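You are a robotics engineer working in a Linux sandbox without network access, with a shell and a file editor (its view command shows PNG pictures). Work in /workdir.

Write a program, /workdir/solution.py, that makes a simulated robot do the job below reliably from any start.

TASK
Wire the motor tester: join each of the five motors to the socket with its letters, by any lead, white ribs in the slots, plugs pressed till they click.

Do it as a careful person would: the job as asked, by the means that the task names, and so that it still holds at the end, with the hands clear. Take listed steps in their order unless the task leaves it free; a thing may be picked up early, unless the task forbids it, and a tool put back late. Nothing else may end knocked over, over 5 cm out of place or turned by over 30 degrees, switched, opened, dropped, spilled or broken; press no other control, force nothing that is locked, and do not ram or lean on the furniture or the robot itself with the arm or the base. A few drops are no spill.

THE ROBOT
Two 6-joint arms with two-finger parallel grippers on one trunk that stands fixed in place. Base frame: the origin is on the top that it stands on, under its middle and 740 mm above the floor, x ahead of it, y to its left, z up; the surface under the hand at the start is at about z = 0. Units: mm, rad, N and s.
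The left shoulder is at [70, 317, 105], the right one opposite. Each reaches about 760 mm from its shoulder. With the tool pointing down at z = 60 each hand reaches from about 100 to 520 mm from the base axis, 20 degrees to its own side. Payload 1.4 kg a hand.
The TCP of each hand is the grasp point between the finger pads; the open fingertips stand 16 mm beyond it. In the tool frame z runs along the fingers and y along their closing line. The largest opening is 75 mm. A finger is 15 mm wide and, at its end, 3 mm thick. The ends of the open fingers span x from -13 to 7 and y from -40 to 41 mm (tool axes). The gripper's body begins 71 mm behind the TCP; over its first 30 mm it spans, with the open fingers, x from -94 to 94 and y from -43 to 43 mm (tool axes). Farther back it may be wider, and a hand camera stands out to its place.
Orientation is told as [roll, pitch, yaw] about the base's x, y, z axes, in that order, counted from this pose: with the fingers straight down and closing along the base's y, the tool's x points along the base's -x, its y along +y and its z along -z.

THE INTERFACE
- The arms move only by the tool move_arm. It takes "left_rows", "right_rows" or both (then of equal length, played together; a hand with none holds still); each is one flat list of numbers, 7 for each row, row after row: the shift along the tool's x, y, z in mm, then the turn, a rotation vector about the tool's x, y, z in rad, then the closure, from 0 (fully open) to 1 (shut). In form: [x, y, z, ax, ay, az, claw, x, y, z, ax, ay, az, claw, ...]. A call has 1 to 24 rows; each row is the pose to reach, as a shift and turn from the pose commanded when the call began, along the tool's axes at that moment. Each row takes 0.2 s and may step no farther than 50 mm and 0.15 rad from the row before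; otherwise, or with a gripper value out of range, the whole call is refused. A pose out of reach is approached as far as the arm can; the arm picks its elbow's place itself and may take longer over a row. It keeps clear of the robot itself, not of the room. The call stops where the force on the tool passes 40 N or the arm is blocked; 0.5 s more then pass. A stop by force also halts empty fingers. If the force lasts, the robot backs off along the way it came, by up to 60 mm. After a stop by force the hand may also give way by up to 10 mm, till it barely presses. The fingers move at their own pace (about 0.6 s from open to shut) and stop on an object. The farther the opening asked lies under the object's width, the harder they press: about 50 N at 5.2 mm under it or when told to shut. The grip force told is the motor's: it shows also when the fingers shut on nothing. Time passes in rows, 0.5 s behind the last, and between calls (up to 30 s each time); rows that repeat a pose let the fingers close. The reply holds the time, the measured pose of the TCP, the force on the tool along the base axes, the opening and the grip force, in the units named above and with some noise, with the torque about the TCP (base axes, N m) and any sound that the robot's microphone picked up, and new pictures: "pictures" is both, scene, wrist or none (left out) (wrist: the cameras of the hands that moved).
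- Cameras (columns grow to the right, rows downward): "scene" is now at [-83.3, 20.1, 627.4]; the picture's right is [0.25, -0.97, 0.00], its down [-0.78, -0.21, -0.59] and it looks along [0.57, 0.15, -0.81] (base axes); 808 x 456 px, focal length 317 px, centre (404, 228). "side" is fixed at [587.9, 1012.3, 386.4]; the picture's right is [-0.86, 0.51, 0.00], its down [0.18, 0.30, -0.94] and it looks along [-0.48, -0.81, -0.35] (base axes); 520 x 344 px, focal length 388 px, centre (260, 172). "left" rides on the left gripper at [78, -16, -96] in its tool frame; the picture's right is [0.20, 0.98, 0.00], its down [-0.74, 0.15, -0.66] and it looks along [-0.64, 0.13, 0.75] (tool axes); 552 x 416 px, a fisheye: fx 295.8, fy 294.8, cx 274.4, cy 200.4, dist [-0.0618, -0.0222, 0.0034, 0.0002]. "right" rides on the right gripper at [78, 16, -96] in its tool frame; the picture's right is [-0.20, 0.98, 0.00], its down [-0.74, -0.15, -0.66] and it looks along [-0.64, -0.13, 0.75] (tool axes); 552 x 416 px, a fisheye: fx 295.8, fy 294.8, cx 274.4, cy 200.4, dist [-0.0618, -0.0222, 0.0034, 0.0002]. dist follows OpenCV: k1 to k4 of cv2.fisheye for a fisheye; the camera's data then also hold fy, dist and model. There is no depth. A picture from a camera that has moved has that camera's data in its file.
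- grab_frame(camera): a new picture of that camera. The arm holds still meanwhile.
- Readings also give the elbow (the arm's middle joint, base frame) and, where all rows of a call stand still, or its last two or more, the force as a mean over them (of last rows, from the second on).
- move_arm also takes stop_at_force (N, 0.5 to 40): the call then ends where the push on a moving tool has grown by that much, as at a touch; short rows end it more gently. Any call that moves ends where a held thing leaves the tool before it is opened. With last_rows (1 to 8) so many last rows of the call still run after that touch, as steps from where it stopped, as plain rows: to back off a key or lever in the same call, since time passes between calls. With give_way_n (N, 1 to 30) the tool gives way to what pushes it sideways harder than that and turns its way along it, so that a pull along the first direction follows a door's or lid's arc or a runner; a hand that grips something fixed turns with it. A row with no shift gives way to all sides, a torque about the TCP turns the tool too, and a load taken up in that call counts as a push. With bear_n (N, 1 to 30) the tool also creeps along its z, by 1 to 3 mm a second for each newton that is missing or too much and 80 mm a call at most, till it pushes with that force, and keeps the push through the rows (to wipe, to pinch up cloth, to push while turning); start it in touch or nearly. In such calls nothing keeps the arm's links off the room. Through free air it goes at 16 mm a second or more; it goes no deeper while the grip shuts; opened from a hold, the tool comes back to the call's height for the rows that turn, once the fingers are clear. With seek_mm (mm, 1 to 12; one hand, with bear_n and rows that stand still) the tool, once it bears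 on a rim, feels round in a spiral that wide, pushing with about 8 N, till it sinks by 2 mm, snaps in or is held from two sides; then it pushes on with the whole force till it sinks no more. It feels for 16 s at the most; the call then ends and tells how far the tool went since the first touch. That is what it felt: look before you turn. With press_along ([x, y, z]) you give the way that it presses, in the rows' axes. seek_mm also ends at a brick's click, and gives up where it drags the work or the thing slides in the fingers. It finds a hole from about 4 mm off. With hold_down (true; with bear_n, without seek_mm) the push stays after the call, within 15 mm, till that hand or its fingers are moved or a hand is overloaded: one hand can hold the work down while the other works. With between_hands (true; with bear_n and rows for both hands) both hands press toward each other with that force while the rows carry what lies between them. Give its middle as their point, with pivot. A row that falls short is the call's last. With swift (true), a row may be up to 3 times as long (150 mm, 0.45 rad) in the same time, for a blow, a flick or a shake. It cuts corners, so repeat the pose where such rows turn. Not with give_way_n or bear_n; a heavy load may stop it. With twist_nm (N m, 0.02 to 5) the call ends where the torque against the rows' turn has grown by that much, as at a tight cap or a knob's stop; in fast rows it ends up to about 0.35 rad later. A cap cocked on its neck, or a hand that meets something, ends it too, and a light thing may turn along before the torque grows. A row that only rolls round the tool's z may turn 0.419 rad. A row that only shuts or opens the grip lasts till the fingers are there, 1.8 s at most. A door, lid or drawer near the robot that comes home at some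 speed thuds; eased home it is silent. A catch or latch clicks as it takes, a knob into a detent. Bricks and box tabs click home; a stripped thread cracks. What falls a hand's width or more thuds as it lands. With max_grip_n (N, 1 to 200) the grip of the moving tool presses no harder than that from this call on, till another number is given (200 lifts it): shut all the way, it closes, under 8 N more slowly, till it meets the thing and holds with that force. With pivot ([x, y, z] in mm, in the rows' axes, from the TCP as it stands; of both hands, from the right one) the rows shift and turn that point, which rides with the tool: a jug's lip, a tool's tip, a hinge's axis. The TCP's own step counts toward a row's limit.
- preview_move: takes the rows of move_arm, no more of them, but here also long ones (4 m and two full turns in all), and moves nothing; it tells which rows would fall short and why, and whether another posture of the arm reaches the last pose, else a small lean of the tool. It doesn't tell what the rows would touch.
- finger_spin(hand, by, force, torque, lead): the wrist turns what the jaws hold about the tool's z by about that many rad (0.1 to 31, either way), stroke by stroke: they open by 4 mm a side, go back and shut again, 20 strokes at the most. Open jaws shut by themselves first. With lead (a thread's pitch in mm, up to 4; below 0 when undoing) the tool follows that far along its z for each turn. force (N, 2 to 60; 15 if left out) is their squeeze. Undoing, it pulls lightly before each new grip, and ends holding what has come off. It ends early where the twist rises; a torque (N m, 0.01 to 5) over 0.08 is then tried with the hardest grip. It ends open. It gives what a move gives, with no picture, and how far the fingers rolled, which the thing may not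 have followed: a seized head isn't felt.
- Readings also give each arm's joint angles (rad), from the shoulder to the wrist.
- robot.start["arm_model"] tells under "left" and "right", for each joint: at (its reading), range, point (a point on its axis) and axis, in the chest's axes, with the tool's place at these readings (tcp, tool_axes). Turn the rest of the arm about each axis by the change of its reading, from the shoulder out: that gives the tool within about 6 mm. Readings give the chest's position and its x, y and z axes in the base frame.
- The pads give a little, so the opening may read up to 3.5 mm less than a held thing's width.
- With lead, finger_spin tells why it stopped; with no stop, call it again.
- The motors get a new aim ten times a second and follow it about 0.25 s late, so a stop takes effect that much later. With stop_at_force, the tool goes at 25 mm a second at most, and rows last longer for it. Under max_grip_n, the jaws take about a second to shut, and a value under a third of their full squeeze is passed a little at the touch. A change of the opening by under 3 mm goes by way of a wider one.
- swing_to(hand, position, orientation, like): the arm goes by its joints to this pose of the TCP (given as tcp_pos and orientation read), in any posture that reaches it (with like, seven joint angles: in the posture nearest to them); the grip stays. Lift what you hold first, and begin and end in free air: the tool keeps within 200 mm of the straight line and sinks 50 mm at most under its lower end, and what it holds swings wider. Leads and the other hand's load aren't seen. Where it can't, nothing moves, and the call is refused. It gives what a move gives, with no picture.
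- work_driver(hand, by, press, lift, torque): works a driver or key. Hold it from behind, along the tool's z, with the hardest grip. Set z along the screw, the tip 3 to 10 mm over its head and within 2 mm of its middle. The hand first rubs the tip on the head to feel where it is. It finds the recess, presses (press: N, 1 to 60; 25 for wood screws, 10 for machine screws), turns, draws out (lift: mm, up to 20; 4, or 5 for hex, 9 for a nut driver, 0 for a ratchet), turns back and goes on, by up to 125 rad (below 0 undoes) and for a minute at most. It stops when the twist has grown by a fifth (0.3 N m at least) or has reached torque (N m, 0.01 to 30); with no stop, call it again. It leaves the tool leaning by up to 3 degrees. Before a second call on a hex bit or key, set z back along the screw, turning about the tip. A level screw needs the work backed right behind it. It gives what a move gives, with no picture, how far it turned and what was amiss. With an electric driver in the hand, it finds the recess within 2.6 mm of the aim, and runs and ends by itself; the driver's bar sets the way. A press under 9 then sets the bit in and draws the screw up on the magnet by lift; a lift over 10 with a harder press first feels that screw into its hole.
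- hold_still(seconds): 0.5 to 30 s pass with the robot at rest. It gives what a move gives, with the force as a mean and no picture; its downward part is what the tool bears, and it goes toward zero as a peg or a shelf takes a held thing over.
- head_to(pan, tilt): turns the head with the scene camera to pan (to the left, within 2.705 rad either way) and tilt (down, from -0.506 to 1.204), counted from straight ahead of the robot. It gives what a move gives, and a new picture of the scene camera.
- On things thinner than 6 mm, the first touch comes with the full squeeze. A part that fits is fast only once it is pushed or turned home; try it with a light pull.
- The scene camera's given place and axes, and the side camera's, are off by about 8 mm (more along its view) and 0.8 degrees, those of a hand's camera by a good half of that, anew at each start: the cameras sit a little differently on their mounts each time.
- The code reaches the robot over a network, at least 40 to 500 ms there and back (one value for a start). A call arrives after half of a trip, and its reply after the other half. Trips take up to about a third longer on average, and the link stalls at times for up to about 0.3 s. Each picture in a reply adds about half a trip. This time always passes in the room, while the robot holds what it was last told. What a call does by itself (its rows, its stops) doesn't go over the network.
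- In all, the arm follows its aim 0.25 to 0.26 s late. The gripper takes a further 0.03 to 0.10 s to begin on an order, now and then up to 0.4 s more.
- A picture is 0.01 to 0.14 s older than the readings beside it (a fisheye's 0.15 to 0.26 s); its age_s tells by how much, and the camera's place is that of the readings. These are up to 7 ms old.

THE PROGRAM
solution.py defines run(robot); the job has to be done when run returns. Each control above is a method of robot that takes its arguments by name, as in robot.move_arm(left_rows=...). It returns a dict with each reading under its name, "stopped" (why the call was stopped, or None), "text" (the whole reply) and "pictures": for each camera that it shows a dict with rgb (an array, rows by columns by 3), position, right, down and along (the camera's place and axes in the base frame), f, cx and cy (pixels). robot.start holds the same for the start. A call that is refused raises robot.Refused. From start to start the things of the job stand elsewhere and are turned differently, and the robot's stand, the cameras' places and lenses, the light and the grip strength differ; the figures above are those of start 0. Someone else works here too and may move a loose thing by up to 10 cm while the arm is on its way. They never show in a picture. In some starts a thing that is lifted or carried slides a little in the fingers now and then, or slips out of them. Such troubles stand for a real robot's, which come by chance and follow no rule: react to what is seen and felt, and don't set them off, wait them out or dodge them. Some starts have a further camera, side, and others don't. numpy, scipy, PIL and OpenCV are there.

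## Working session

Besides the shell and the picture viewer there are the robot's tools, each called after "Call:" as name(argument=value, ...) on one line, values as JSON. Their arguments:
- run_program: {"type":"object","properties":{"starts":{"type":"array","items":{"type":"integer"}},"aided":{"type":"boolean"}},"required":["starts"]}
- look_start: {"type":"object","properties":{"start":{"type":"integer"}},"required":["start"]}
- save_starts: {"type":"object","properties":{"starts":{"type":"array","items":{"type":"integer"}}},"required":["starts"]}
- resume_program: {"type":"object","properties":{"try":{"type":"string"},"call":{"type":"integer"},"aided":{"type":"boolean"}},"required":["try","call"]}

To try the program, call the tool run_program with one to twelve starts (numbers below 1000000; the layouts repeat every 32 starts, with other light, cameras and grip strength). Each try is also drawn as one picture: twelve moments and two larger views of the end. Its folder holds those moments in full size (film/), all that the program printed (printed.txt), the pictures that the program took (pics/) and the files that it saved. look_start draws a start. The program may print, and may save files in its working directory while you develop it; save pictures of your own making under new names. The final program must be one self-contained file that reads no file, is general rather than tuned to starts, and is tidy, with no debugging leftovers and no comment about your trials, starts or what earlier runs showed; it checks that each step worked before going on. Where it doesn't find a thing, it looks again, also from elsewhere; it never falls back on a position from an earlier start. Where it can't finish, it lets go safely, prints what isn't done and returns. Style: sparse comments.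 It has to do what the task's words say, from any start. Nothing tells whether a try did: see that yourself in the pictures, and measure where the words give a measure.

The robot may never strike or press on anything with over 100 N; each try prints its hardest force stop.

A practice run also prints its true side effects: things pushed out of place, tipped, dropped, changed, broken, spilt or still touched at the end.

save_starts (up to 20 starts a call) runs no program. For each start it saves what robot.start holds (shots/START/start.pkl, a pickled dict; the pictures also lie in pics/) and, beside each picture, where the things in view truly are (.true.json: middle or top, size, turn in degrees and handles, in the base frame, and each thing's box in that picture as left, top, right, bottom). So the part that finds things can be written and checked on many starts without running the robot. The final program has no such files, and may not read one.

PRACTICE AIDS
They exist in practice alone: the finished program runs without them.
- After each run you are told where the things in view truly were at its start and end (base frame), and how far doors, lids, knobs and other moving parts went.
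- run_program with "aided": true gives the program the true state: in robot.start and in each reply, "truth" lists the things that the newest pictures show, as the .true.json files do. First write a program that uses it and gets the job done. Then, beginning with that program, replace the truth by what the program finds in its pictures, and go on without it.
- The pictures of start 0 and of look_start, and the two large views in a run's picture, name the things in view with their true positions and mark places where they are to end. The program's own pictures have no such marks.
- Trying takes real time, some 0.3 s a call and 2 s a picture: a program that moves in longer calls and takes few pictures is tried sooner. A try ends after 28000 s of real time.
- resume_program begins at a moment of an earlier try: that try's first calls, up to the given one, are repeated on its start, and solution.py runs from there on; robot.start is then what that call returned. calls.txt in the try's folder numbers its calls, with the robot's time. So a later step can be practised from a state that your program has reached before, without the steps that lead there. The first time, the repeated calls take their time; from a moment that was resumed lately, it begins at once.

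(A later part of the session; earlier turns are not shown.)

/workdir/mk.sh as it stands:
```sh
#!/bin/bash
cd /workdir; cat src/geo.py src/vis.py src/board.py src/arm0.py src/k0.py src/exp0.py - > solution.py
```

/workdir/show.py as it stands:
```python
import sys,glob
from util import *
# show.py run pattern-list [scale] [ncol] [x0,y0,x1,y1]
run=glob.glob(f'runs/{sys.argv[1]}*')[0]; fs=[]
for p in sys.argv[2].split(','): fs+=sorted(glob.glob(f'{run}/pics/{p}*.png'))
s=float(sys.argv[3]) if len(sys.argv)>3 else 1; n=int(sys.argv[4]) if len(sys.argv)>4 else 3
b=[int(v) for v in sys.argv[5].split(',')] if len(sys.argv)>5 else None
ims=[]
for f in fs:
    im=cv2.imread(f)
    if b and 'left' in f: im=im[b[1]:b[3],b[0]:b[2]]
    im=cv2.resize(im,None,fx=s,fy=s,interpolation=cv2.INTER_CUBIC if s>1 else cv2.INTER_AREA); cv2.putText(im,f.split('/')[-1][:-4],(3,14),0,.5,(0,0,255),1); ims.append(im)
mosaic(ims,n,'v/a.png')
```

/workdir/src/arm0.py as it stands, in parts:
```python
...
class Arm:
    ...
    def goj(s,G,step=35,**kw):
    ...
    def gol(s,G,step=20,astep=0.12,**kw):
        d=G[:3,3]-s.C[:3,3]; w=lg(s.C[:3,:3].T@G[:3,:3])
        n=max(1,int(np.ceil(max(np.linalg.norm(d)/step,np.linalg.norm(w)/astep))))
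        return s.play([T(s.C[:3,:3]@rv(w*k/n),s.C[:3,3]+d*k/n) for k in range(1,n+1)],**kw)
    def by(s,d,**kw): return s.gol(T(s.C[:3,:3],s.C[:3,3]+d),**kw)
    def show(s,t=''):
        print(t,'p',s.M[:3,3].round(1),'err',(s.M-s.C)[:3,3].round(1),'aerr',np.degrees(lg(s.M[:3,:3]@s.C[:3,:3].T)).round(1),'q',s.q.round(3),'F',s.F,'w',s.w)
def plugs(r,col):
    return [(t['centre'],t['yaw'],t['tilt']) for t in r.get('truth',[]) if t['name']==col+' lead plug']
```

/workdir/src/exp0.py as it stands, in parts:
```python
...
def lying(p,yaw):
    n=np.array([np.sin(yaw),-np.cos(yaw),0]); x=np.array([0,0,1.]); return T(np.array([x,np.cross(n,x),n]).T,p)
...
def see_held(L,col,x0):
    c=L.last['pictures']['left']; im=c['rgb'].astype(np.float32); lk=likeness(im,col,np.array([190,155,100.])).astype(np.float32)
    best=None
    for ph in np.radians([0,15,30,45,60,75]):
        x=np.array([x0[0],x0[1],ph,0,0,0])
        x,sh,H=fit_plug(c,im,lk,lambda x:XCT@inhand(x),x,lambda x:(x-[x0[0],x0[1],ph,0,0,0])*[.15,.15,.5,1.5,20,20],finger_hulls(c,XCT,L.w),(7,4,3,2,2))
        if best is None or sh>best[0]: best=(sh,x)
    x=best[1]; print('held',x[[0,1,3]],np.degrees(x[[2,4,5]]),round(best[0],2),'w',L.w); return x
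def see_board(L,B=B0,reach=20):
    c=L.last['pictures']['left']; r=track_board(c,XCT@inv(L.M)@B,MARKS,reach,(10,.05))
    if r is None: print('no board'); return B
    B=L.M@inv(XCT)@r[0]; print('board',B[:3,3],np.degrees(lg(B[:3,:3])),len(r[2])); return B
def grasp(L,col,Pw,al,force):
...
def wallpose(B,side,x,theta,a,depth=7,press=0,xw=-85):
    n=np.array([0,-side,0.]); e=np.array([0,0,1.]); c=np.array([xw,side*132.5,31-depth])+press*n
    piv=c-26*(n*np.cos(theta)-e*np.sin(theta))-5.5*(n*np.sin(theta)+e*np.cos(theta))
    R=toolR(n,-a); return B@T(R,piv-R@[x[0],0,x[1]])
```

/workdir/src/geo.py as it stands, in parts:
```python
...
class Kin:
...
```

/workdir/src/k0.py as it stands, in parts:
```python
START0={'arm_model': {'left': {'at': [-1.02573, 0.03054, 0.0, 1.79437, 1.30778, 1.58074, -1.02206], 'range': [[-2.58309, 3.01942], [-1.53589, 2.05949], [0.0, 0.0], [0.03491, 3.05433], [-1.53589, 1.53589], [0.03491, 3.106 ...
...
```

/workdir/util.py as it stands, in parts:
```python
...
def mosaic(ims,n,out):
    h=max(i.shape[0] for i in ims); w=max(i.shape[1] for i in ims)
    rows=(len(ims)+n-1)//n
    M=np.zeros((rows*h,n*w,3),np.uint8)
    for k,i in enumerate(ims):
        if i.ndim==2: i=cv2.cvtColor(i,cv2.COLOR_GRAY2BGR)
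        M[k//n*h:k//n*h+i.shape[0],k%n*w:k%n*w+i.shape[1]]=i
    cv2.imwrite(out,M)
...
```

```bash
cd /workdir && cat src/arm0.py src/k0.py src/exp0.py; tail -90 solution.py
```

```text
import pickle, time
np.set_printoptions(suppress=True,precision=2,linewidth=170)
def toolR(n,alpha):
    n=np.array([n[0],n[1],0.]); n/=np.linalg.norm(n); e=np.array([0,0,1.])
    z=n*np.sin(alpha)-e*np.cos(alpha); x=e*np.sin(alpha)+n*np.cos(alpha)
    return np.array([x,np.cross(z,x),z]).T
def tip(R,p): return T(R,np.array(p,float)-16*R[:,2])
class Arm:
    def __init__(s,robot,side,K):
        s.r=robot; s.side=side; s.K=K; s.take(robot.start); s.C=s.M.copy(); s.qc=s.q.copy(); s.claw=0.0 if s.w>70 else 1.0
    def take(s,r):
        s.last=r; s.M=T(rpy2R(r[s.side+'_orientation']),r[s.side+'_tcp_pos']); s.q=np.array(r[s.side+'_joint angles'])[[0,1,3,4,5,6]]
        s.F=np.array(r[s.side+'_contact_force']); s.w=r[s.side+'_grip_width']
    def rebase(s): s.C=s.M.copy(); s.qc=s.K.ik(s.C,s.q)[0]
    def play(s,P,claw=None,hold=0,**kw):
        if claw is not None: s.claw=claw
        P=P+[P[-1]]*hold
        while P:
            ch,P=P[:24],P[24:]; rows=[]
            for G in ch:
                D=inv(s.C)@G; rows+=list(D[:3,3])+list(lg(D[:3,:3]))+[s.claw]
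            k=dict(kw)
            if P: k.pop('pictures',None)
            r=s.r.move_arm(**{s.side+'_rows':[float(x) for x in rows]},**k)
            s.take(r); s.C=ch[-1]; s.qc=s.K.ik(s.C,s.q)[0]
            if r['stopped']:
                print('STOP',r['stopped']); s.rebase(); break
        return r
    def goj(s,G,step=35,**kw):
        q,e=s.K.ik(G,s.qc)
        if e>1e-3: print('UNREACHABLE',e,q)
        n=1
        while True:
            P=[s.K.fk(s.qc+(q-s.qc)*k/n) for k in range(n+1)]
            if all(np.linalg.norm(a[:3,3]-b[:3,3])<step and np.linalg.norm(lg(a[:3,:3].T@b[:3,:3]))<0.13 for a,b in zip(P,P[1:])): break
            n+=1
        return s.play(P[1:],**kw)
    def gol(s,G,step=20,astep=0.12,**kw):
        d=G[:3,3]-s.C[:3,3]; w=lg(s.C[:3,:3].T@G[:3,:3])
        n=max(1,int(np.ceil(max(np.linalg.norm(d)/step,np.linalg.norm(w)/astep))))
        return s.play([T(s.C[:3,:3]@rv(w*k/n),s.C[:3,3]+d*k/n) for k in range(1,n+1)],**kw)
    def by(s,d,**kw): return s.gol(T(s.C[:3,:3],s.C[:3,3]+d),**kw)
    def show(s,t=''):
        print(t,'p',s.M[:3,3].round(1),'err',(s.M-s.C)[:3,3].round(1),'aerr',np.degrees(lg(s.M[:3,:3]@s.C[:3,:3].T)).round(1),'q',s.q.round(3),'F',s.F,'w',s.w)
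def plugs(r,col):
    return [(t['centre'],t['yaw'],t['tilt']) for t in r.get('truth',[]) if t['name']==col+' lead plug']
START0={'arm_model': {'left': {'at': [-1.02573, 0.03054, 0.0, 1.79437, 1.30778, 1.58074, -1.02206], 'range': [[-2.58309, 3.01942], [-1.53589, 2.05949], [0.0, 0.0], [0.03491, 3.05433], [-1.53589, 1.53589], [0.03491, 3.10669], [-2.05949, 2.05949]], 'point': [[60.0, 300.0, -40.9], [70.4, 317.1, 0.0], [70.4, 317.1, 0.0], [74.6, 324.0, 263.9], [205.4, 539.6, 260.4], [226.2, 574.0, 186.8], [205.5, 540.7, 151.1]], 'axis': [[0.0, 0.0, -1.0], [-0.8551, 0.5185, 0.0], [0.0, 0.0, 0.0], [-0.8551, 0.5185, 0.0], [-0.8551, 0.5185, 0.0], [0.5185, 0.855, 0.0089], [0.004, -0.0128, 0.9999]], 'slides': [False, False, False, False, False, False, False], 'tcp': [161.0, 542.2, 20.3], 'tool_axes': [[-1.0, -0.0037, 0.0039], [-0.0036, 0.9999, 0.0128], [-0.004, 0.0128, -0.9999]]}, 'right': {'at': [0.00803, 0.44942, 0.0, 1.26327, 1.44793, 1.56329, 0.00908], 'range': [[-2.58309, 3.01942], [-1.53589, 2.05949], [0.0, 0.0], [0.03491, 3.05433], [-1.53589, 1.53589], [0.03491, 3.10669], [-2.05949, 2.05949]], 'point': [[60.0, -300.0, -40.9], [80.0, -299.8, 0.0], [80.0, -299.8, 0.0], [194.7, -298.9, 237.8], [445.7, -296.9, 262.6], [483.8, -296.6, 187.8], [443.6, -296.7, 153.3]], 'axis': [[0.0, 0.0, 1.0], [-0.008, 1.0, 0.0], [0.0, 0.0, 0.0], [-0.008, 1.0, 0.0], [-0.008, 1.0, 0.0], [-0.9998, -0.008, 0.0191], [-0.0191, 0.0074, -0.9998]], 'slides': [False, False, False, False, False, False, False], 'tcp': [397.1, -295.6, 23.2], 'tool_axes': [[-0.9998, 0.0011, 0.0191], [0.0012, 1.0, 0.0074], [-0.0191, 0.0074, -0.9998]]}}, 'chest position': [-0.0, 0.0, 105.0]}
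XCT0=[[0.20898713837729932, 0.9779079886305837, 0.0045101846252906305, 1.174889044455861], [-0.7390249409493255, 0.16095290119786201, -0.6541684035864439, -4.9256507939283445], [-0.6404424350772777, 0.13337964375600134, 0.7563354797864559, 129.69022531554148], [0.0, 0.0, 0.0, 1.0]]
XCT=np.array(XCT0); B0=T(rv([0,0,-0.045]),[295,272,0]); MARKS=landmarks(MOTOR_NAMES,BOX_NAMES)
def lying(p,yaw):
    n=np.array([np.sin(yaw),-np.cos(yaw),0]); x=np.array([0,0,1.]); return T(np.array([x,np.cross(n,x),n]).T,p)
def inhand(x):
    R=rv([0,x[2],0])@rv([x[4],0,x[5]]) if len(x)>3 else rv([0,x[2],0])
    return T(R,np.array([x[0],x[3] if len(x)>3 else 0,x[1]])+10*R[:,2])
def see_plug(L,col,Pw):
    c=L.last['pictures']['left']; im=c['rgb'].astype(np.float32); lk=likeness(im,col,bench_colour(c['rgb'])).astype(np.float32)
    X=XCT@inv(L.M)@Pw
    n,lab,st,cen=cv2.connectedComponentsWithStats(cv2.morphologyEx((lk>.5).astype(np.uint8),cv2.MORPH_CLOSE,np.ones((7,7))))
    k=min([i for i in range(1,n) if st[i,4]>150],key=lambda i:np.linalg.norm(cen[i]-proj(c,X[:3,3])))
    X[:3,3]=ray(c,cen[k])*np.linalg.norm(X[:3,3])
    x,sh,H=fit_plug(c,im,lk,lambda x:nudge(X,x),np.zeros(6),lambda x:x*[.02,.02,.02,2,30,30],finger_hulls(c,XCT,L.w))
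    P=L.M@inv(XCT)@nudge(X,x); print('plug',P[:3,3],P[:3,2],P[:3,0],round(sh,2)); return P
def see_held(L,col,x0):
    c=L.last['pictures']['left']; im=c['rgb'].astype(np.float32); lk=likeness(im,col,np.array([190,155,100.])).astype(np.float32)
    best=None
    for ph in np.radians([0,15,30,45,60,75]):
        x=np.array([x0[0],x0[1],ph,0,0,0])
        x,sh,H=fit_plug(c,im,lk,lambda x:XCT@inhand(x),x,lambda x:(x-[x0[0],x0[1],ph,0,0,0])*[.15,.15,.5,1.5,20,20],finger_hulls(c,XCT,L.w),(7,4,3,2,2))
        if best is None or sh>best[0]: best=(sh,x)
    x=best[1]; print('held',x[[0,1,3]],np.degrees(x[[2,4,5]]),round(best[0],2),'w',L.w); return x
def see_board(L,B=B0,reach=20):
    c=L.last['pictures']['left']; r=track_board(c,XCT@inv(L.M)@B,MARKS,reach,(10,.05))
    if r is None: print('no board'); return B
    B=L.M@inv(XCT)@r[0]; print('board',B[:3,3],np.degrees(lg(B[:3,:3])),len(r[2])); return B
def grasp(L,col,Pw,al,force):
    H=inhand([0.5,11,np.pi/2-al])
    up=lambda G,h:T(G[:3,:3],G[:3,3]+[0,0,h])
    L.goj(up(Pw@inv(H),40),claw=1-36/75,hold=2,pictures='wrist'); Pw=see_plug(L,col,Pw)
    L.gol(up(Pw@inv(H),14),hold=2,pictures='wrist'); Pw=see_plug(L,col,Pw); L.show()
    G=Pw@inv(H); e=(L.M-L.C)[:3,3]
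    L.gol(T(G[:3,:3],G[:3,3]-e-[0,0,1]),step=6,hold=2,pictures='wrist'); L.show(); Pw=see_plug(L,col,Pw); print('rel',(inv(L.M)@Pw)[:3,3],H[:3,3])
    r=L.by([0,0,0],claw=1,hold=1,max_grip_n=force,pictures='wrist'); L.show(); print(r['left_finger_force'])
    x=see_held(L,col,[0.5,11])
    L.by([0,0,45],hold=2,pictures='wrist'); return see_held(L,col,x)
def wallpose(B,side,x,theta,a,depth=7,press=0,xw=-85):
    n=np.array([0,-side,0.]); e=np.array([0,0,1.]); c=np.array([xw,side*132.5,31-depth])+press*n
    piv=c-26*(n*np.cos(theta)-e*np.sin(theta))-5.5*(n*np.sin(theta)+e*np.cos(theta))
    R=toolR(n,-a); return B@T(R,piv-R@[x[0],0,x[1]])
    def take(s,r):
        s.last=r; s.M=T(rpy2R(r[s.side+'_orientation']),r[s.side+'_tcp_pos']); s.q=np.array(r[s.side+'_joint angles'])[[0,1,3,4,5,6]]
        s.F=np.array(r[s.side+'_contact_force']); s.w=r[s.side+'_grip_width']
    def rebase(s): s.C=s.M.copy(); s.qc=s.K.ik(s.C,s.q)[0]
    def play(s,P,claw=None,hold=0,**kw):
        if claw is not None: s.claw=claw
        P=P+[P[-1]]*hold
        while P:
            ch,P=P[:24],P[24:]; rows=[]
            for G in ch:
                D=inv(s.C)@G; rows+=list(D[:3,3])+list(lg(D[:3,:3]))+[s.claw]
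            k=dict(kw)
            if P: k.pop('pictures',None)
            r=s.r.move_arm(**{s.side+'_rows':[float(x) for x in rows]},**k)
            s.take(r); s.C=ch[-1]; s.qc=s.K.ik(s.C,s.q)[0]
            if r['stopped']:
                print('STOP',r['stopped']); s.rebase(); break
        return r
    def goj(s,G,step=35,**kw):
        q,e=s.K.ik(G,s.qc)
        if e>1e-3: print('UNREACHABLE',e,q)
        n=1
        while True:
            P=[s.K.fk(s.qc+(q-s.qc)*k/n) for k in range(n+1)]
            if all(np.linalg.norm(a[:3,3]-b[:3,3])<step and np.linalg.norm(lg(a[:3,:3].T@b[:3,:3]))<0.13 for a,b in zip(P,P[1:])): break
            n+=1
        return s.play(P[1:],**kw)
    def gol(s,G,step=20,astep=0.12,**kw):
        d=G[:3,3]-s.C[:3,3]; w=lg(s.C[:3,:3].T@G[:3,:3])
        n=max(1,int(np.ceil(max(np.linalg.norm(d)/step,np.linalg.norm(w)/astep))))
        return s.play([T(s.C[:3,:3]@rv(w*k/n),s.C[:3,3]+d*k/n) for k in range(1,n+1)],**kw)
    def by(s,d,**kw): return s.gol(T(s.C[:3,:3],s.C[:3,3]+d),**kw)
    def show(s,t=''):
        print(t,'p',s.M[:3,3].round(1),'err',(s.M-s.C)[:3,3].round(1),'aerr',np.degrees(lg(s.M[:3,:3]@s.C[:3,:3].T)).round(1),'q',s.q.round(3),'F',s.F,'w',s.w)
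def plugs(r,col):
    return [(t['centre'],t['yaw'],t['tilt']) for t in r.get('truth',[]) if t['name']==col+' lead plug']
START0={'arm_model': {'left': {'at': [-1.02573, 0.03054, 0.0, 1.79437, 1.30778, 1.58074, -1.02206], 'range': [[-2.58309, 3.01942], [-1.53589, 2.05949], [0.0, 0.0], [0.03491, 3.05433], [-1.53589, 1.53589], [0.03491, 3.10669], [-2.05949, 2.05949]], 'point': [[60.0, 300.0, -40.9], [70.4, 317.1, 0.0], [70.4, 317.1, 0.0], [74.6, 324.0, 263.9], [205.4, 539.6, 260.4], [226.2, 574.0, 186.8], [205.5, 540.7, 151.1]], 'axis': [[0.0, 0.0, -1.0], [-0.8551, 0.5185, 0.0], [0.0, 0.0, 0.0], [-0.8551, 0.5185, 0.0], [-0.8551, 0.5185, 0.0], [0.5185, 0.855, 0.0089], [0.004, -0.0128, 0.9999]], 'slides': [False, False, False, False, False, False, False], 'tcp': [161.0, 542.2, 20.3], 'tool_axes': [[-1.0, -0.0037, 0.0039], [-0.0036, 0.9999, 0.0128], [-0.004, 0.0128, -0.9999]]}, 'right': {'at': [0.00803, 0.44942, 0.0, 1.26327, 1.44793, 1.56329, 0.00908], 'range': [[-2.58309, 3.01942], [-1.53589, 2.05949], [0.0, 0.0], [0.03491, 3.05433], [-1.53589, 1.53589], [0.03491, 3.10669], [-2.05949, 2.05949]], 'point': [[60.0, -300.0, -40.9], [80.0, -299.8, 0.0], [80.0, -299.8, 0.0], [194.7, -298.9, 237.8], [445.7, -296.9, 262.6], [483.8, -296.6, 187.8], [443.6, -296.7, 153.3]], 'axis': [[0.0, 0.0, 1.0], [-0.008, 1.0, 0.0], [0.0, 0.0, 0.0], [-0.008, 1.0, 0.0], [-0.008, 1.0, 0.0], [-0.9998, -0.008, 0.0191], [-0.0191, 0.0074, -0.9998]], 'slides': [False, False, False, False, False, False, False], 'tcp': [397.1, -295.6, 23.2], 'tool_axes': [[-0.9998, 0.0011, 0.0191], [0.0012, 1.0, 0.0074], [-0.0191, 0.0074, -0.9998]]}}, 'chest position': [-0.0, 0.0, 105.0]}
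XCT0=[[0.20898713837729932, 0.9779079886305837, 0.0045101846252906305, 1.174889044455861], [-0.7390249409493255, 0.16095290119786201, -0.6541684035864439, -4.9256507939283445], [-0.6404424350772777, 0.13337964375600134, 0.7563354797864559, 129.69022531554148], [0.0, 0.0, 0.0, 1.0]]
XCT=np.array(XCT0); B0=T(rv([0,0,-0.045]),[295,272,0]); MARKS=landmarks(MOTOR_NAMES,BOX_NAMES)
def lying(p,yaw):
    n=np.array([np.sin(yaw),-np.cos(yaw),0]); x=np.array([0,0,1.]); return T(np.array([x,np.cross(n,x),n]).T,p)
def inhand(x):
    R=rv([0,x[2],0])@rv([x[4],0,x[5]]) if len(x)>3 else rv([0,x[2],0])
    return T(R,np.array([x[0],x[3] if len(x)>3 else 0,x[1]])+10*R[:,2])
def see_plug(L,col,Pw):
    c=L.last['pictures']['left']; im=c['rgb'].astype(np.float32); lk=likeness(im,col,bench_colour(c['rgb'])).astype(np.float32)
    X=XCT@inv(L.M)@Pw
    n,lab,st,cen=cv2.connectedComponentsWithStats(cv2.morphologyEx((lk>.5).astype(np.uint8),cv2.MORPH_CLOSE,np.ones((7,7))))
    k=min([i for i in range(1,n) if st[i,4]>150],key=lambda i:np.linalg.norm(cen[i]-proj(c,X[:3,3])))
    X[:3,3]=ray(c,cen[k])*np.linalg.norm(X[:3,3])
    x,sh,H=fit_plug(c,im,lk,lambda x:nudge(X,x),np.zeros(6),lambda x:x*[.02,.02,.02,2,30,30],finger_hulls(c,XCT,L.w))
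    P=L.M@inv(XCT)@nudge(X,x); print('plug',P[:3,3],P[:3,2],P[:3,0],round(sh,2)); return P
def see_held(L,col,x0):
    c=L.last['pictures']['left']; im=c['rgb'].astype(np.float32); lk=likeness(im,col,np.array([190,155,100.])).astype(np.float32)
    best=None
    for ph in np.radians([0,15,30,45,60,75]):
        x=np.array([x0[0],x0[1],ph,0,0,0])
        x,sh,H=fit_plug(c,im,lk,lambda x:XCT@inhand(x),x,lambda x:(x-[x0[0],x0[1],ph,0,0,0])*[.15,.15,.5,1.5,20,20],finger_hulls(c,XCT,L.w),(7,4,3,2,2))
        if best is None or sh>best[0]: best=(sh,x)
    x=best[1]; print('held',x[[0,1,3]],np.degrees(x[[2,4,5]]),round(best[0],2),'w',L.w); return x
def see_board(L,B=B0,reach=20):
    c=L.last['pictures']['left']; r=track_board(c,XCT@inv(L.M)@B,MARKS,reach,(10,.05))
    if r is None: print('no board'); return B
    B=L.M@inv(XCT)@r[0]; print('board',B[:3,3],np.degrees(lg(B[:3,:3])),len(r[2])); return B
def grasp(L,col,Pw,al,force):
    H=inhand([0.5,11,np.pi/2-al])
    up=lambda G,h:T(G[:3,:3],G[:3,3]+[0,0,h])
    L.goj(up(Pw@inv(H),40),claw=1-36/75,hold=2,pictures='wrist'); Pw=see_plug(L,col,Pw)
    L.gol(up(Pw@inv(H),14),hold=2,pictures='wrist'); Pw=see_plug(L,col,Pw); L.show()
    G=Pw@inv(H); e=(L.M-L.C)[:3,3]
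    L.gol(T(G[:3,:3],G[:3,3]-e-[0,0,1]),step=6,hold=2,pictures='wrist'); L.show(); Pw=see_plug(L,col,Pw); print('rel',(inv(L.M)@Pw)[:3,3],H[:3,3])
    r=L.by([0,0,0],claw=1,hold=1,max_grip_n=force,pictures='wrist'); L.show(); print(r['left_finger_force'])
    x=see_held(L,col,[0.5,11])
    L.by([0,0,45],hold=2,pictures='wrist'); return see_held(L,col,x)
def wallpose(B,side,x,theta,a,depth=7,press=0,xw=-85):
    n=np.array([0,-side,0.]); e=np.array([0,0,1.]); c=np.array([xw,side*132.5,31-depth])+press*n
    piv=c-26*(n*np.cos(theta)-e*np.sin(theta))-5.5*(n*np.sin(theta)+e*np.cos(theta))
    R=toolR(n,-a); return B@T(R,piv-R@[x[0],0,x[1]])
def run(robot):
    L=Arm(robot,'left',Kin(START0,'left')); d=np.radians
    x=grasp(L,'blue',lying([278,503,6],0),d(20),6)
    a=d(35); th=np.pi/2-x[2]+a
    G=wallpose(B0,1,x,th,a,-20,-10)
    L.goj(G,hold=2,pictures='both'); L.show(); B=see_board(L); x=see_held(L,'blue',x)
    robot.grab_frame(camera='side')
    L.gol(wallpose(B,1,x,th,a,10,-5),step=10,hold=2,pictures='wrist'); L.show(); B=see_board(L,B); x1=see_held(L,'blue',x)
    for t,aa,dp in [(th,35,10),(d(68),35,9),(d(80),35,8),(d(88),30,7),(d(90),20,7),(d(90),10,7)]:
        L.gol(wallpose(B,1,x,t,d(aa),dp,2),step=3,astep=0.05,hold=2,pictures='wrist'); L.show(); B=see_board(L,B); see_held(L,'blue',x)
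        if aa==30: robot.grab_frame(camera='side')
    L.by([0,6,25],hold=2,pictures='both'); see_held(L,'blue',x); r=robot.grab_frame(camera='side'); print(plugs(r,'blue'))
```

View /workdir/start0/pics/000_scene.png

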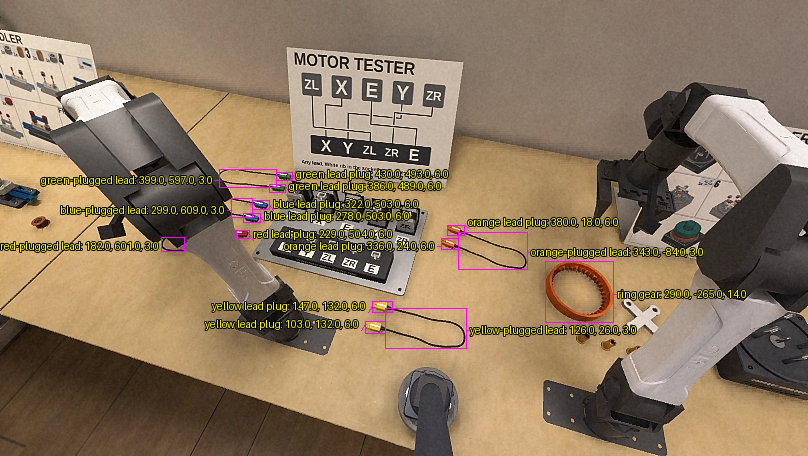

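View /workdir/runs/007_start0/film.png

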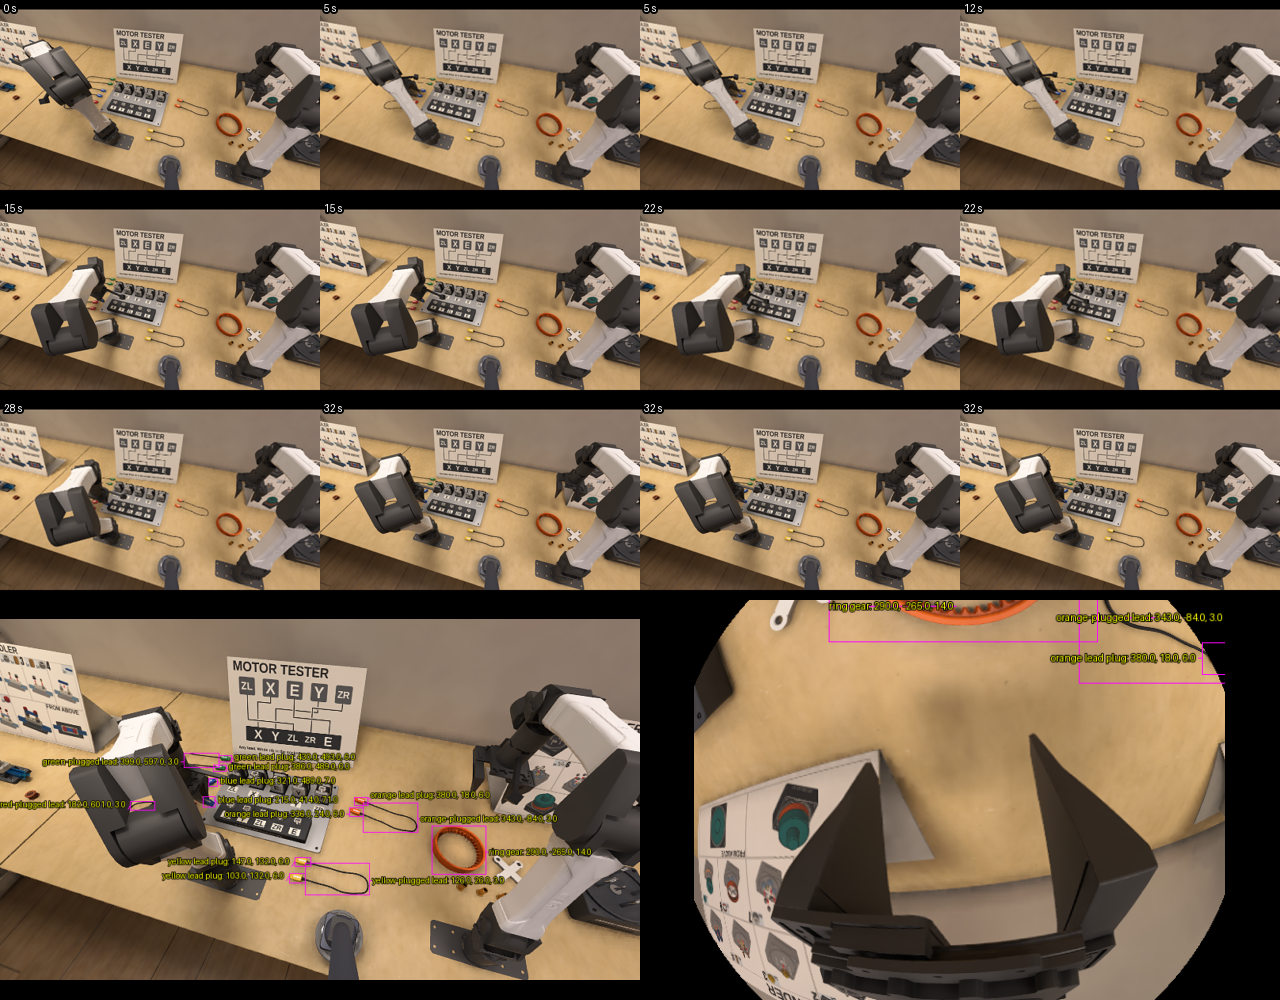

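```bash
cd /workdir && cat runs/007_start0/printed.txt; ls runs/007_start0/pics | head -60; cat runs/007_start0/calls.txt | cut -c1-200 | head -30
```

```text
plug [277.73 490.92   8.17] [-0.04 -1.   -0.  ] [ 0.02 -0.    1.  ] 0.93
plug [277.66 492.58   6.98] [-0.04 -1.   -0.01] [ 0.03 -0.01  1.  ] 0.91
 p [279.9 506.9  35.4] err [1.4 1.8 3. ] aerr [ 0.4 -0.8  0.2] q [-0.93  0.56  1.58  1.29  1.39  0.58] F [0.2 1.2 1.3] w 36.0
 p [278.1 506.9  22.6] err [0.9 2.  9.4] aerr [ 0.2 -1.   0.3] q [-0.93  0.57  1.61  1.25  1.4   0.58] F [1.  2.4 4.3] w 36.0
plug [277.25 493.48   6.48] [-0.04 -1.   -0.01] [ 0.05 -0.02  1.  ] 0.92
rel [ 7.35  0.1  19.66] [ 9.9   0.   14.42]
 p [276.9 506.8  22.4] err [-0.3  1.9  9.2] aerr [ 0.3 -0.5  0.2] q [-0.93  0.57  1.61  1.25  1.41  0.58] F [-0.2  2.3  5.3] w 15.8
5.0
held [-1.19 13.5   0.6 ] [60.87 -1.96 -2.5 ] 0.9 w 15.8
held [-2.33 16.26  0.91] [70.   -0.77 -1.88] 0.94 w 15.8
 p [217.5 426.2  82.1] err [ 0.6 -0.2  1. ] aerr [-0.7  0.2 -0.1] q [-0.42 -0.48  2.39  0.94  2.1   1.03] F [1.5 0.9 1.4] w 15.8
no board
held [-2.23 14.79  0.71] [53.38 -2.87 -1.8 ] 0.77 w 15.8
 p [217.5 422.2  52. ] err [ 0.8 -0.1  2. ] aerr [-0.5 -0.2 -0.3] q [-0.39 -0.47  2.51  0.82  2.11  1.05] F [0.  0.3 1.2] w 15.8
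no board
held [-1.26 13.55  0.51] [46.11 -3.95 -1.43] 0.83 w 15.8
 p [219.9 416.   51.7] err [3.5 0.7 1.7] aerr [-0.3 -0.6 -0.3] q [-0.36 -0.47  2.51  0.83  2.12  1.09] F [-0.4  0.9  0.7] w 15.8
no board
held [-1.74 13.55  0.6 ] [50.19 -3.28 -2.4 ] 0.86 w 15.8
 p [216.5 413.3  52.5] err [ 0.3  2.6 -2.4] aerr [ 0.1 -0.   0.1] q [-0.34 -0.48  2.51  0.86  2.13  1.12] F [ 0.4  2.  -2.4] w 15.8
no board
held [-3.41 14.97  0.76] [54.06 -2.86 -1.83] 0.87 w 15.8
 p [215.2 410.4  56.5] err [-0.7  4.6 -2. ] aerr [0.8 0.2 0.3] q [-0.31 -0.49  2.5   0.9   2.15  1.15] F [-1.   2.7 -2.5] w 15.8
no board
held [-3.27 18.13  1.07] [67.16 -0.63 -2.28] 0.87 w 15.8
 p [214.6 403.7  59.6] err [-1.2  0.4 -1.9] aerr [ 0.9 -0.   0.2] q [-0.35 -0.48  2.46  0.94  2.06  1.12] F [-0.7 -1.2 -2.1] w 15.8
no board
held [-2.95 17.22  0.92] [67.26 -0.19 -1.8 ] 0.93 w 15.8
 p [215.3 403.8  60.8] err [-0.6 -0.7 -2.3] aerr [0.  0.2 0.4] q [-0.52 -0.41  2.39  0.97  1.87  0.98] F [-1.5 -1.1 -1.5] w 15.8
no board
held [-2.32 16.08  0.77] [67.21 -0.26 -1.95] 0.95 w 15.8
 p [214.3 406.6  61.9] err [-1.7 -0.3 -2.3] aerr [0.1 0.2 0.3] q [-0.66 -0.3   2.31  1.02  1.71  0.86] F [-1.9 -1.4 -1.8] w 15.8
no board
held [-2.17 16.09  0.57] [67.33 -0.48 -0.23] 0.96 w 15.8
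held [-2.29 16.66  0.82] [68.84 -0.04 -1.64] 0.92 w 15.8
[([215.0, 414.0, 71.0], 0.0, 59), ([321.0, 489.0, 7.0], 58.0, 82)]
000_left.json
000_left.png
000_right.json
000_right.png
000_scene.json
000_scene.png
000_side.json
000_side.png
001_left.json
001_left.png
002_left.json
002_left.png
004_left.json
004_left.png
005_left.json
005_left.png
006_left.json
006_left.png
008_left.json
008_left.png
008_scene.json
008_scene.png
009_side.json
009_side.png
010_left.json
010_left.png
011_left.json
011_left.png
012_left.json
012_left.png
014_left.json
014_left.png
015_left.json
015_left.png
016_side.json
016_side.png
017_left.json
017_left.png
019_left.json
019_left.png
020_left.json
020_left.png
020_scene.json
020_scene.png
021_side.json
021_side.png
1 3.7 s move_arm
2 5.3 s move_arm
3 7.4 s move_arm
4 10.2 s move_arm
5 12.2 s move_arm
6 15.2 s move_arm
7 15.7 s grab_frame
8 17.7 s move_arm
9 19.6 s move_arm
10 21.6 s move_arm
11 23.5 s move_arm
12 25.3 s move_arm
13 25.8 s grab_frame
14 27.8 s move_arm
15 30.0 s move_arm
16 31.8 s move_arm
17 32.3 s grab_frame
```

```bash
cd /workdir && python3 -c "
from util import *
ims=[cv2.resize(cv2.imread(f'runs/007_start0/pics/{n}_side.png')[20:260,130:430],None,fx=2.2,fy=2.2,interpolation=cv2.INTER_CUBIC) for n in ['009','016','021','000']]
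mosaic(ims,2,'v/a.png')"
```

```text
(no output)
```

View /workdir/v/a.png

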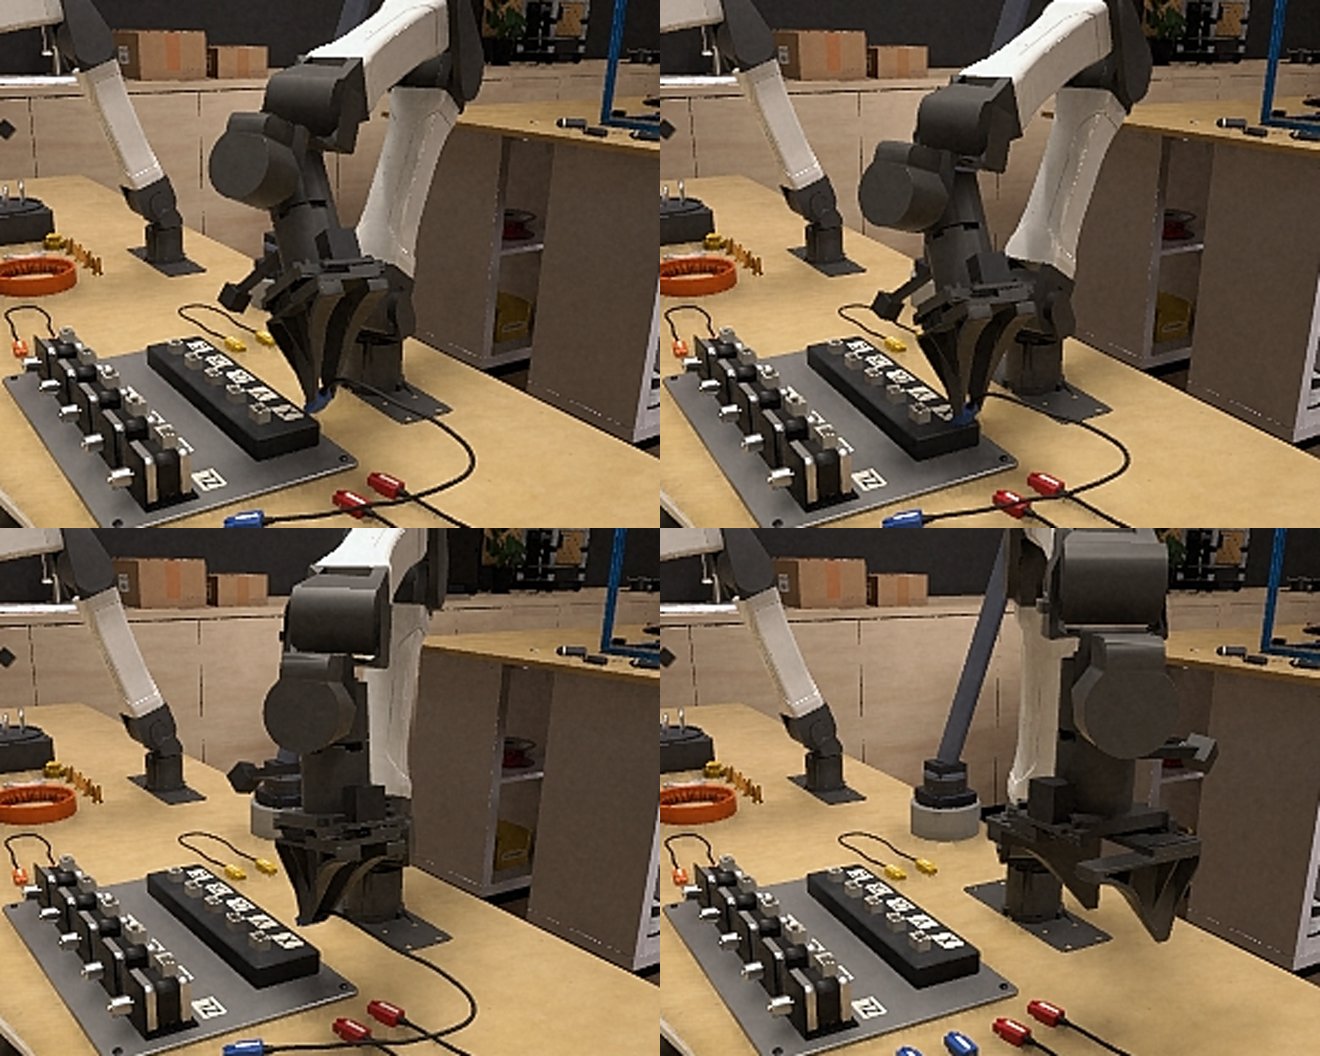

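```bash
cd /workdir && ./mk.sh <<'EOF'
def run(robot):
    L=Arm(robot,'left',Kin(START0,'left')); d=np.radians
    x=grasp(L,'blue',lying([278,503,6],0),d(20),6); x[0]=0.5; x[1]=11
    a=d(25); th=np.pi/2-x[2]+a
    G=wallpose(B0,1,x,th,d(0),-50,10)
    L.goj(G,hold=2,pictures='wrist'); L.show(); B=see_board(L)
    L.gol(wallpose(B,1,x,th,a,-20,0),hold=2,pictures='wrist'); L.show(); B=see_board(L,B,8)
    L.gol(wallpose(B,1,x,th,a,-20,-7),step=10); 
    L.gol(wallpose(B,1,x,th,a,12,-7),step=10,hold=2,pictures='wrist'); L.show(); B=see_board(L,B,5); x1=see_held(L,'blue',x)
    robot.grab_frame(camera='side')
    for t,aa,dp in [(th,25,12),(d(60),25,11),(d(75),25,10),(d(86),20,9),(d(90),10,9),(d(90),0,9)]:
        L.gol(wallpose(B,1,x,t,d(aa),dp,2),step=3,astep=0.05,hold=2,pictures='wrist'); L.show(); B=see_board(L,B,5); see_held(L,'blue',x)
        if aa==20: robot.grab_frame(camera='side')
    L.by([0,6,25],hold=2,pictures='both'); see_held(L,'blue',x); r=robot.grab_frame(camera='side'); print(plugs(r,'blue'))
EOF
```

```text
(no output)
```

Call:
run_program(starts=[0], aided=true)

```text
start 0: the program ran to its end; ended at 34 s after 19 calls; force stops 0; side effects: rig blue lead a is still touched; picture: runs/008_start0/film.png
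truly, at the start (base frame, mm): red-plugged lead middle [182.0, 601.0, 3.0]; red lead plug middle [186.0, 494.0, 6.0], turned 14.0 degrees; red lead plug middle [229.0, 504.0, 6.0], turned 14.0 degrees; blue-plugged lead middle [299.0, 609.0, 3.0]; blue lead plug middle [278.0, 503.0, 6.0], turned 0.0 degrees; blue lead plug middle [322.0, 503.0, 6.0], turned 0.0 degrees; green-plugged lead middle [399.0, 597.0, 3.0]; green lead plug middle [386.0, 489.0, 6.0], turned 5.0 degrees; green lead plug middle [430.0, 493.0, 6.0], turned 5.0 degrees; yellow-plugged lead middle [126.0, 26.0, 3.0]; yellow lead plug middle [103.0, 132.0, 6.0], turned -179.0 degrees; yellow lead plug middle [147.0, 132.0, 6.0], turned -179.0 degrees; orange-plugged lead middle [343.0, -84.0, 3.0]; orange lead plug middle [336.0, 24.0, 6.0], turned 172.0 degrees; orange lead plug middle [380.0, 18.0, 6.0], turned 172.0 degrees; ring gear middle [290.0, -265.0, 14.0], turned -90.0 degrees
truly, at the end (base frame, mm): red-plugged lead middle [182.0, 601.0, 3.0]; red lead plug middle [186.0, 494.0, 6.0], turned 14.0 degrees; red lead plug middle [229.0, 504.0, 6.0], turned 14.0 degrees; blue-plugged lead middle [213.0, 532.0, 32.0]; blue lead plug middle [215.0, 417.0, 67.0], turned -1.0 degrees; blue lead plug middle [323.0, 491.0, 7.0], turned 54.0 degrees; green-plugged lead middle [399.0, 597.0, 3.0]; green lead plug middle [386.0, 489.0, 6.0], turned 5.0 degrees; green lead plug middle [430.0, 493.0, 6.0], turned 5.0 degrees; yellow-plugged lead middle [126.0, 26.0, 3.0]; yellow lead plug middle [103.0, 132.0, 6.0], turned -179.0 degrees; yellow lead plug middle [147.0, 132.0, 6.0], turned -179.0 degrees; orange-plugged lead middle [343.0, -84.0, 3.0]; orange lead plug middle [336.0,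 24.0, 6.0], turned 172.0 degrees; orange lead plug middle [380.0, 18.0, 6.0], turned 172.0 degrees; ring gear middle [290.0, -265.0, 14.0], turned -90.0 degrees
0.04 -1.   -0.  ] [ 0.02 -0.    1.  ] 0.95
plug [277.69 492.55   7.05] [-0.04 -1.   -0.01] [ 0.03 -0.01  1.  ] 0.92
 p [280.6 507.8  36.7] err [2.1 2.7 4.8] aerr [ 0.4 -0.7  0.2] q [-0.94  0.56  1.57  1.3   1.39  0.57] F [0.  0.9 1.5] w 36.0
 p [278.3 506.8  22.3] err [ 1.9  2.8 10.8] aerr [ 0.3 -0.9  0.3] q [-0.93  0.57  1.61  1.25  1.4   0.58] F [2.4 5.5 6.6] w 36.0
plug [277.4  493.69   6.03] [-0.04 -1.   -0.02] [ 0.05 -0.02  1.  ] 0.9
rel [ 7.05  0.19 19.69] [ 9.9   0.   14.42]
 p [276.7 506.6  22.2] err [ 0.3  2.6 10.7] aerr [ 0.3 -0.5  0.2] q [-0.94  0.57  1.61  1.25  1.4   0.58] F [0.9 3.5 6.8] w 15.9
4.4
held [-1.61 13.55  0.68] [60.96 -2.06 -2.93] 0.93 w 15.9
held [-1.73 13.74  0.64] [61.42 -2.   -2.42] 0.95 w 15.8
 p [216.9 419.2 112. ] err [0.4 0.7 2.3] aerr [-0.4 -0.1  0. ] q [-0.8  -0.16  2.03  1.28  1.56  0.72] F [1.1 2.3 1.6] w 15.8
no board
 p [217.7 423.8  80.3] err [ 0.9 -0.   1.5] aerr [-0.7  0.  -0.2] q [-0.55 -0.41  2.33  0.98  1.92  0.93] F [1.4 1.4 1.1] w 15.9
no board
 p [218.4 431.1  49.9] err [1.3 0.3 3.1] aerr [ 0.1 -0.5 -0.1] q [-0.57 -0.39  2.44  0.82  1.92  0.9 ] F [ 1.3 -0.5  1.4] w 15.9
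no board
held [-1.81 13.62  0.63] [59.63 -2.11 -2.91] 0.89 w 15.9
 p [218.6 423.5  48. ] err [1.9 1.7 1.2] aerr [-0.2 -0.5 -0.2] q [-0.54 -0.4   2.45  0.83  1.92  0.94] F [1.2 1.2 0.2] w 15.8
no board
held [-2.72 16.05  0.85] [68.57 -0.98 -1.86] 0.93 w 15.8
 p [217.6 419.7  48.2] err [ 1.  -0.  -1.7] aerr [-0.4 -0.1 -0.2] q [-0.53 -0.4   2.45  0.85  1.93  0.95] F [0.6 1.6 0. ] w 15.8
no board
held [-3.54 15.85  0.82] [60.03 -2.25 -1.43] 0.93 w 15.8
 p [215.7 415.8  50.7] err [-0.6  1.8 -4.2] aerr [0.1 0.4 0. ] q [-0.5  -0.41  2.44  0.88  1.94  0.98] F [-1.1  1.6 -2.8] w 15.8
no board
held [-2.54 13.24  0.46] [52.48 -3.11 -1.42] 0.91 w 15.8
 p [216.2 412.7  56.1] err [ 0.1  2.5 -2. ] aerr [ 1.3 -0.2  0.3] q [-0.54 -0.4   2.4   0.92  1.88  0.96] F [-2.3 -0.1 -2.5] w 15.8
no board
held [-2.47 15.91  0.82] [70.37 -0.65 -2.04] 0.94 w 15.8
 p [214.8 409.5  56.4] err [-1.3 -0.8 -2.5] aerr [ 0.4 -0.1  0.3] q [-0.67 -0.3   2.33  0.99  1.71  0.85] F [-0.8 -2.1 -0.9] w 15.8
no board
held [-2.19 14.56  0.4 ] [61.94 -2.17  0.18] 0.91 w 15.8
 p [214.8 410.9  56.8] err [-1.4 -1.3 -2.2] aerr [0.4 0.2 0.3] q [-0.77 -0.16  2.25  1.06  1.58  0.76] F [-1.5 -3.  -1.4] w 15.8
no board
held [-2.21 14.33  0.51] [59.81 -2.43 -1.02] 0.98 w 15.8
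held [-1.54 13.61  0.36] [61.08 -2.42 -0.88] 0.91 w 15.8
[([215.0, 417.0, 67.0], -1.0, 71), ([323.0, 491.0, 7.0], 54.0, 90)]
```

```bash
cd /workdir && ls runs/008_start0/pics | grep png | tr '\n' ' '; python3 show.py 008 '007_l,008_l,010_l,013_l,016_l,017_l' 0.85 3
```

```text
000_left.png 000_right.png 000_scene.png 000_side.png 001_left.png 002_left.png 004_left.png 005_left.png 006_left.png 008_left.png 009_left.png 012_left.png 013_side.png 014_left.png 015_left.png 017_left.png 018_left.png 019_side.png 020_left.png 022_left.png 023_left.png 023_scene.png 024_side.png 
```

View /workdir/v/a.png

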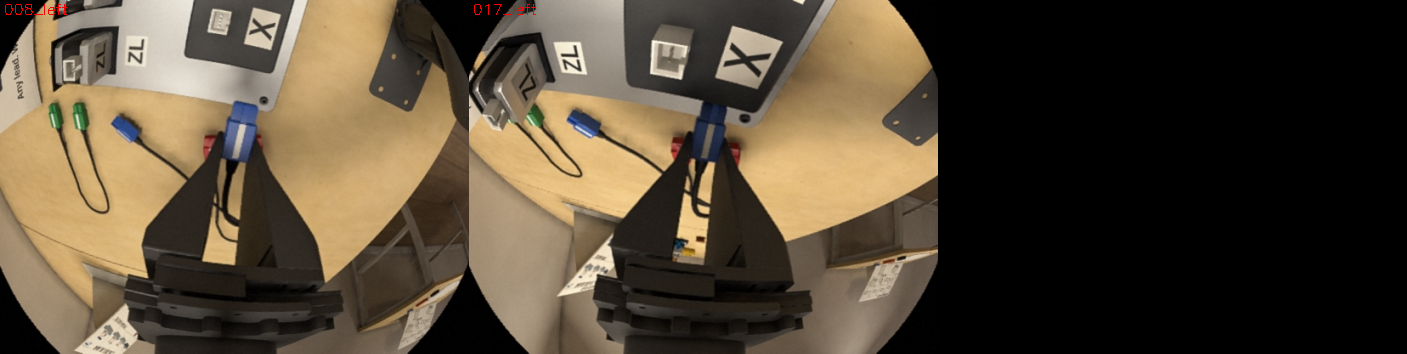

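```bash
cd /workdir && python3 -c "
from util import *
ims=[cv2.resize(cv2.imread(f'shots/{s}/pics/000_scene.png')[20:400,80:680],None,fx=.66,fy=.66,interpolation=cv2.INTER_AREA) for s in range(1,17)]
mosaic(ims,4,'v/a.png')"
```

```text
(no output)
```

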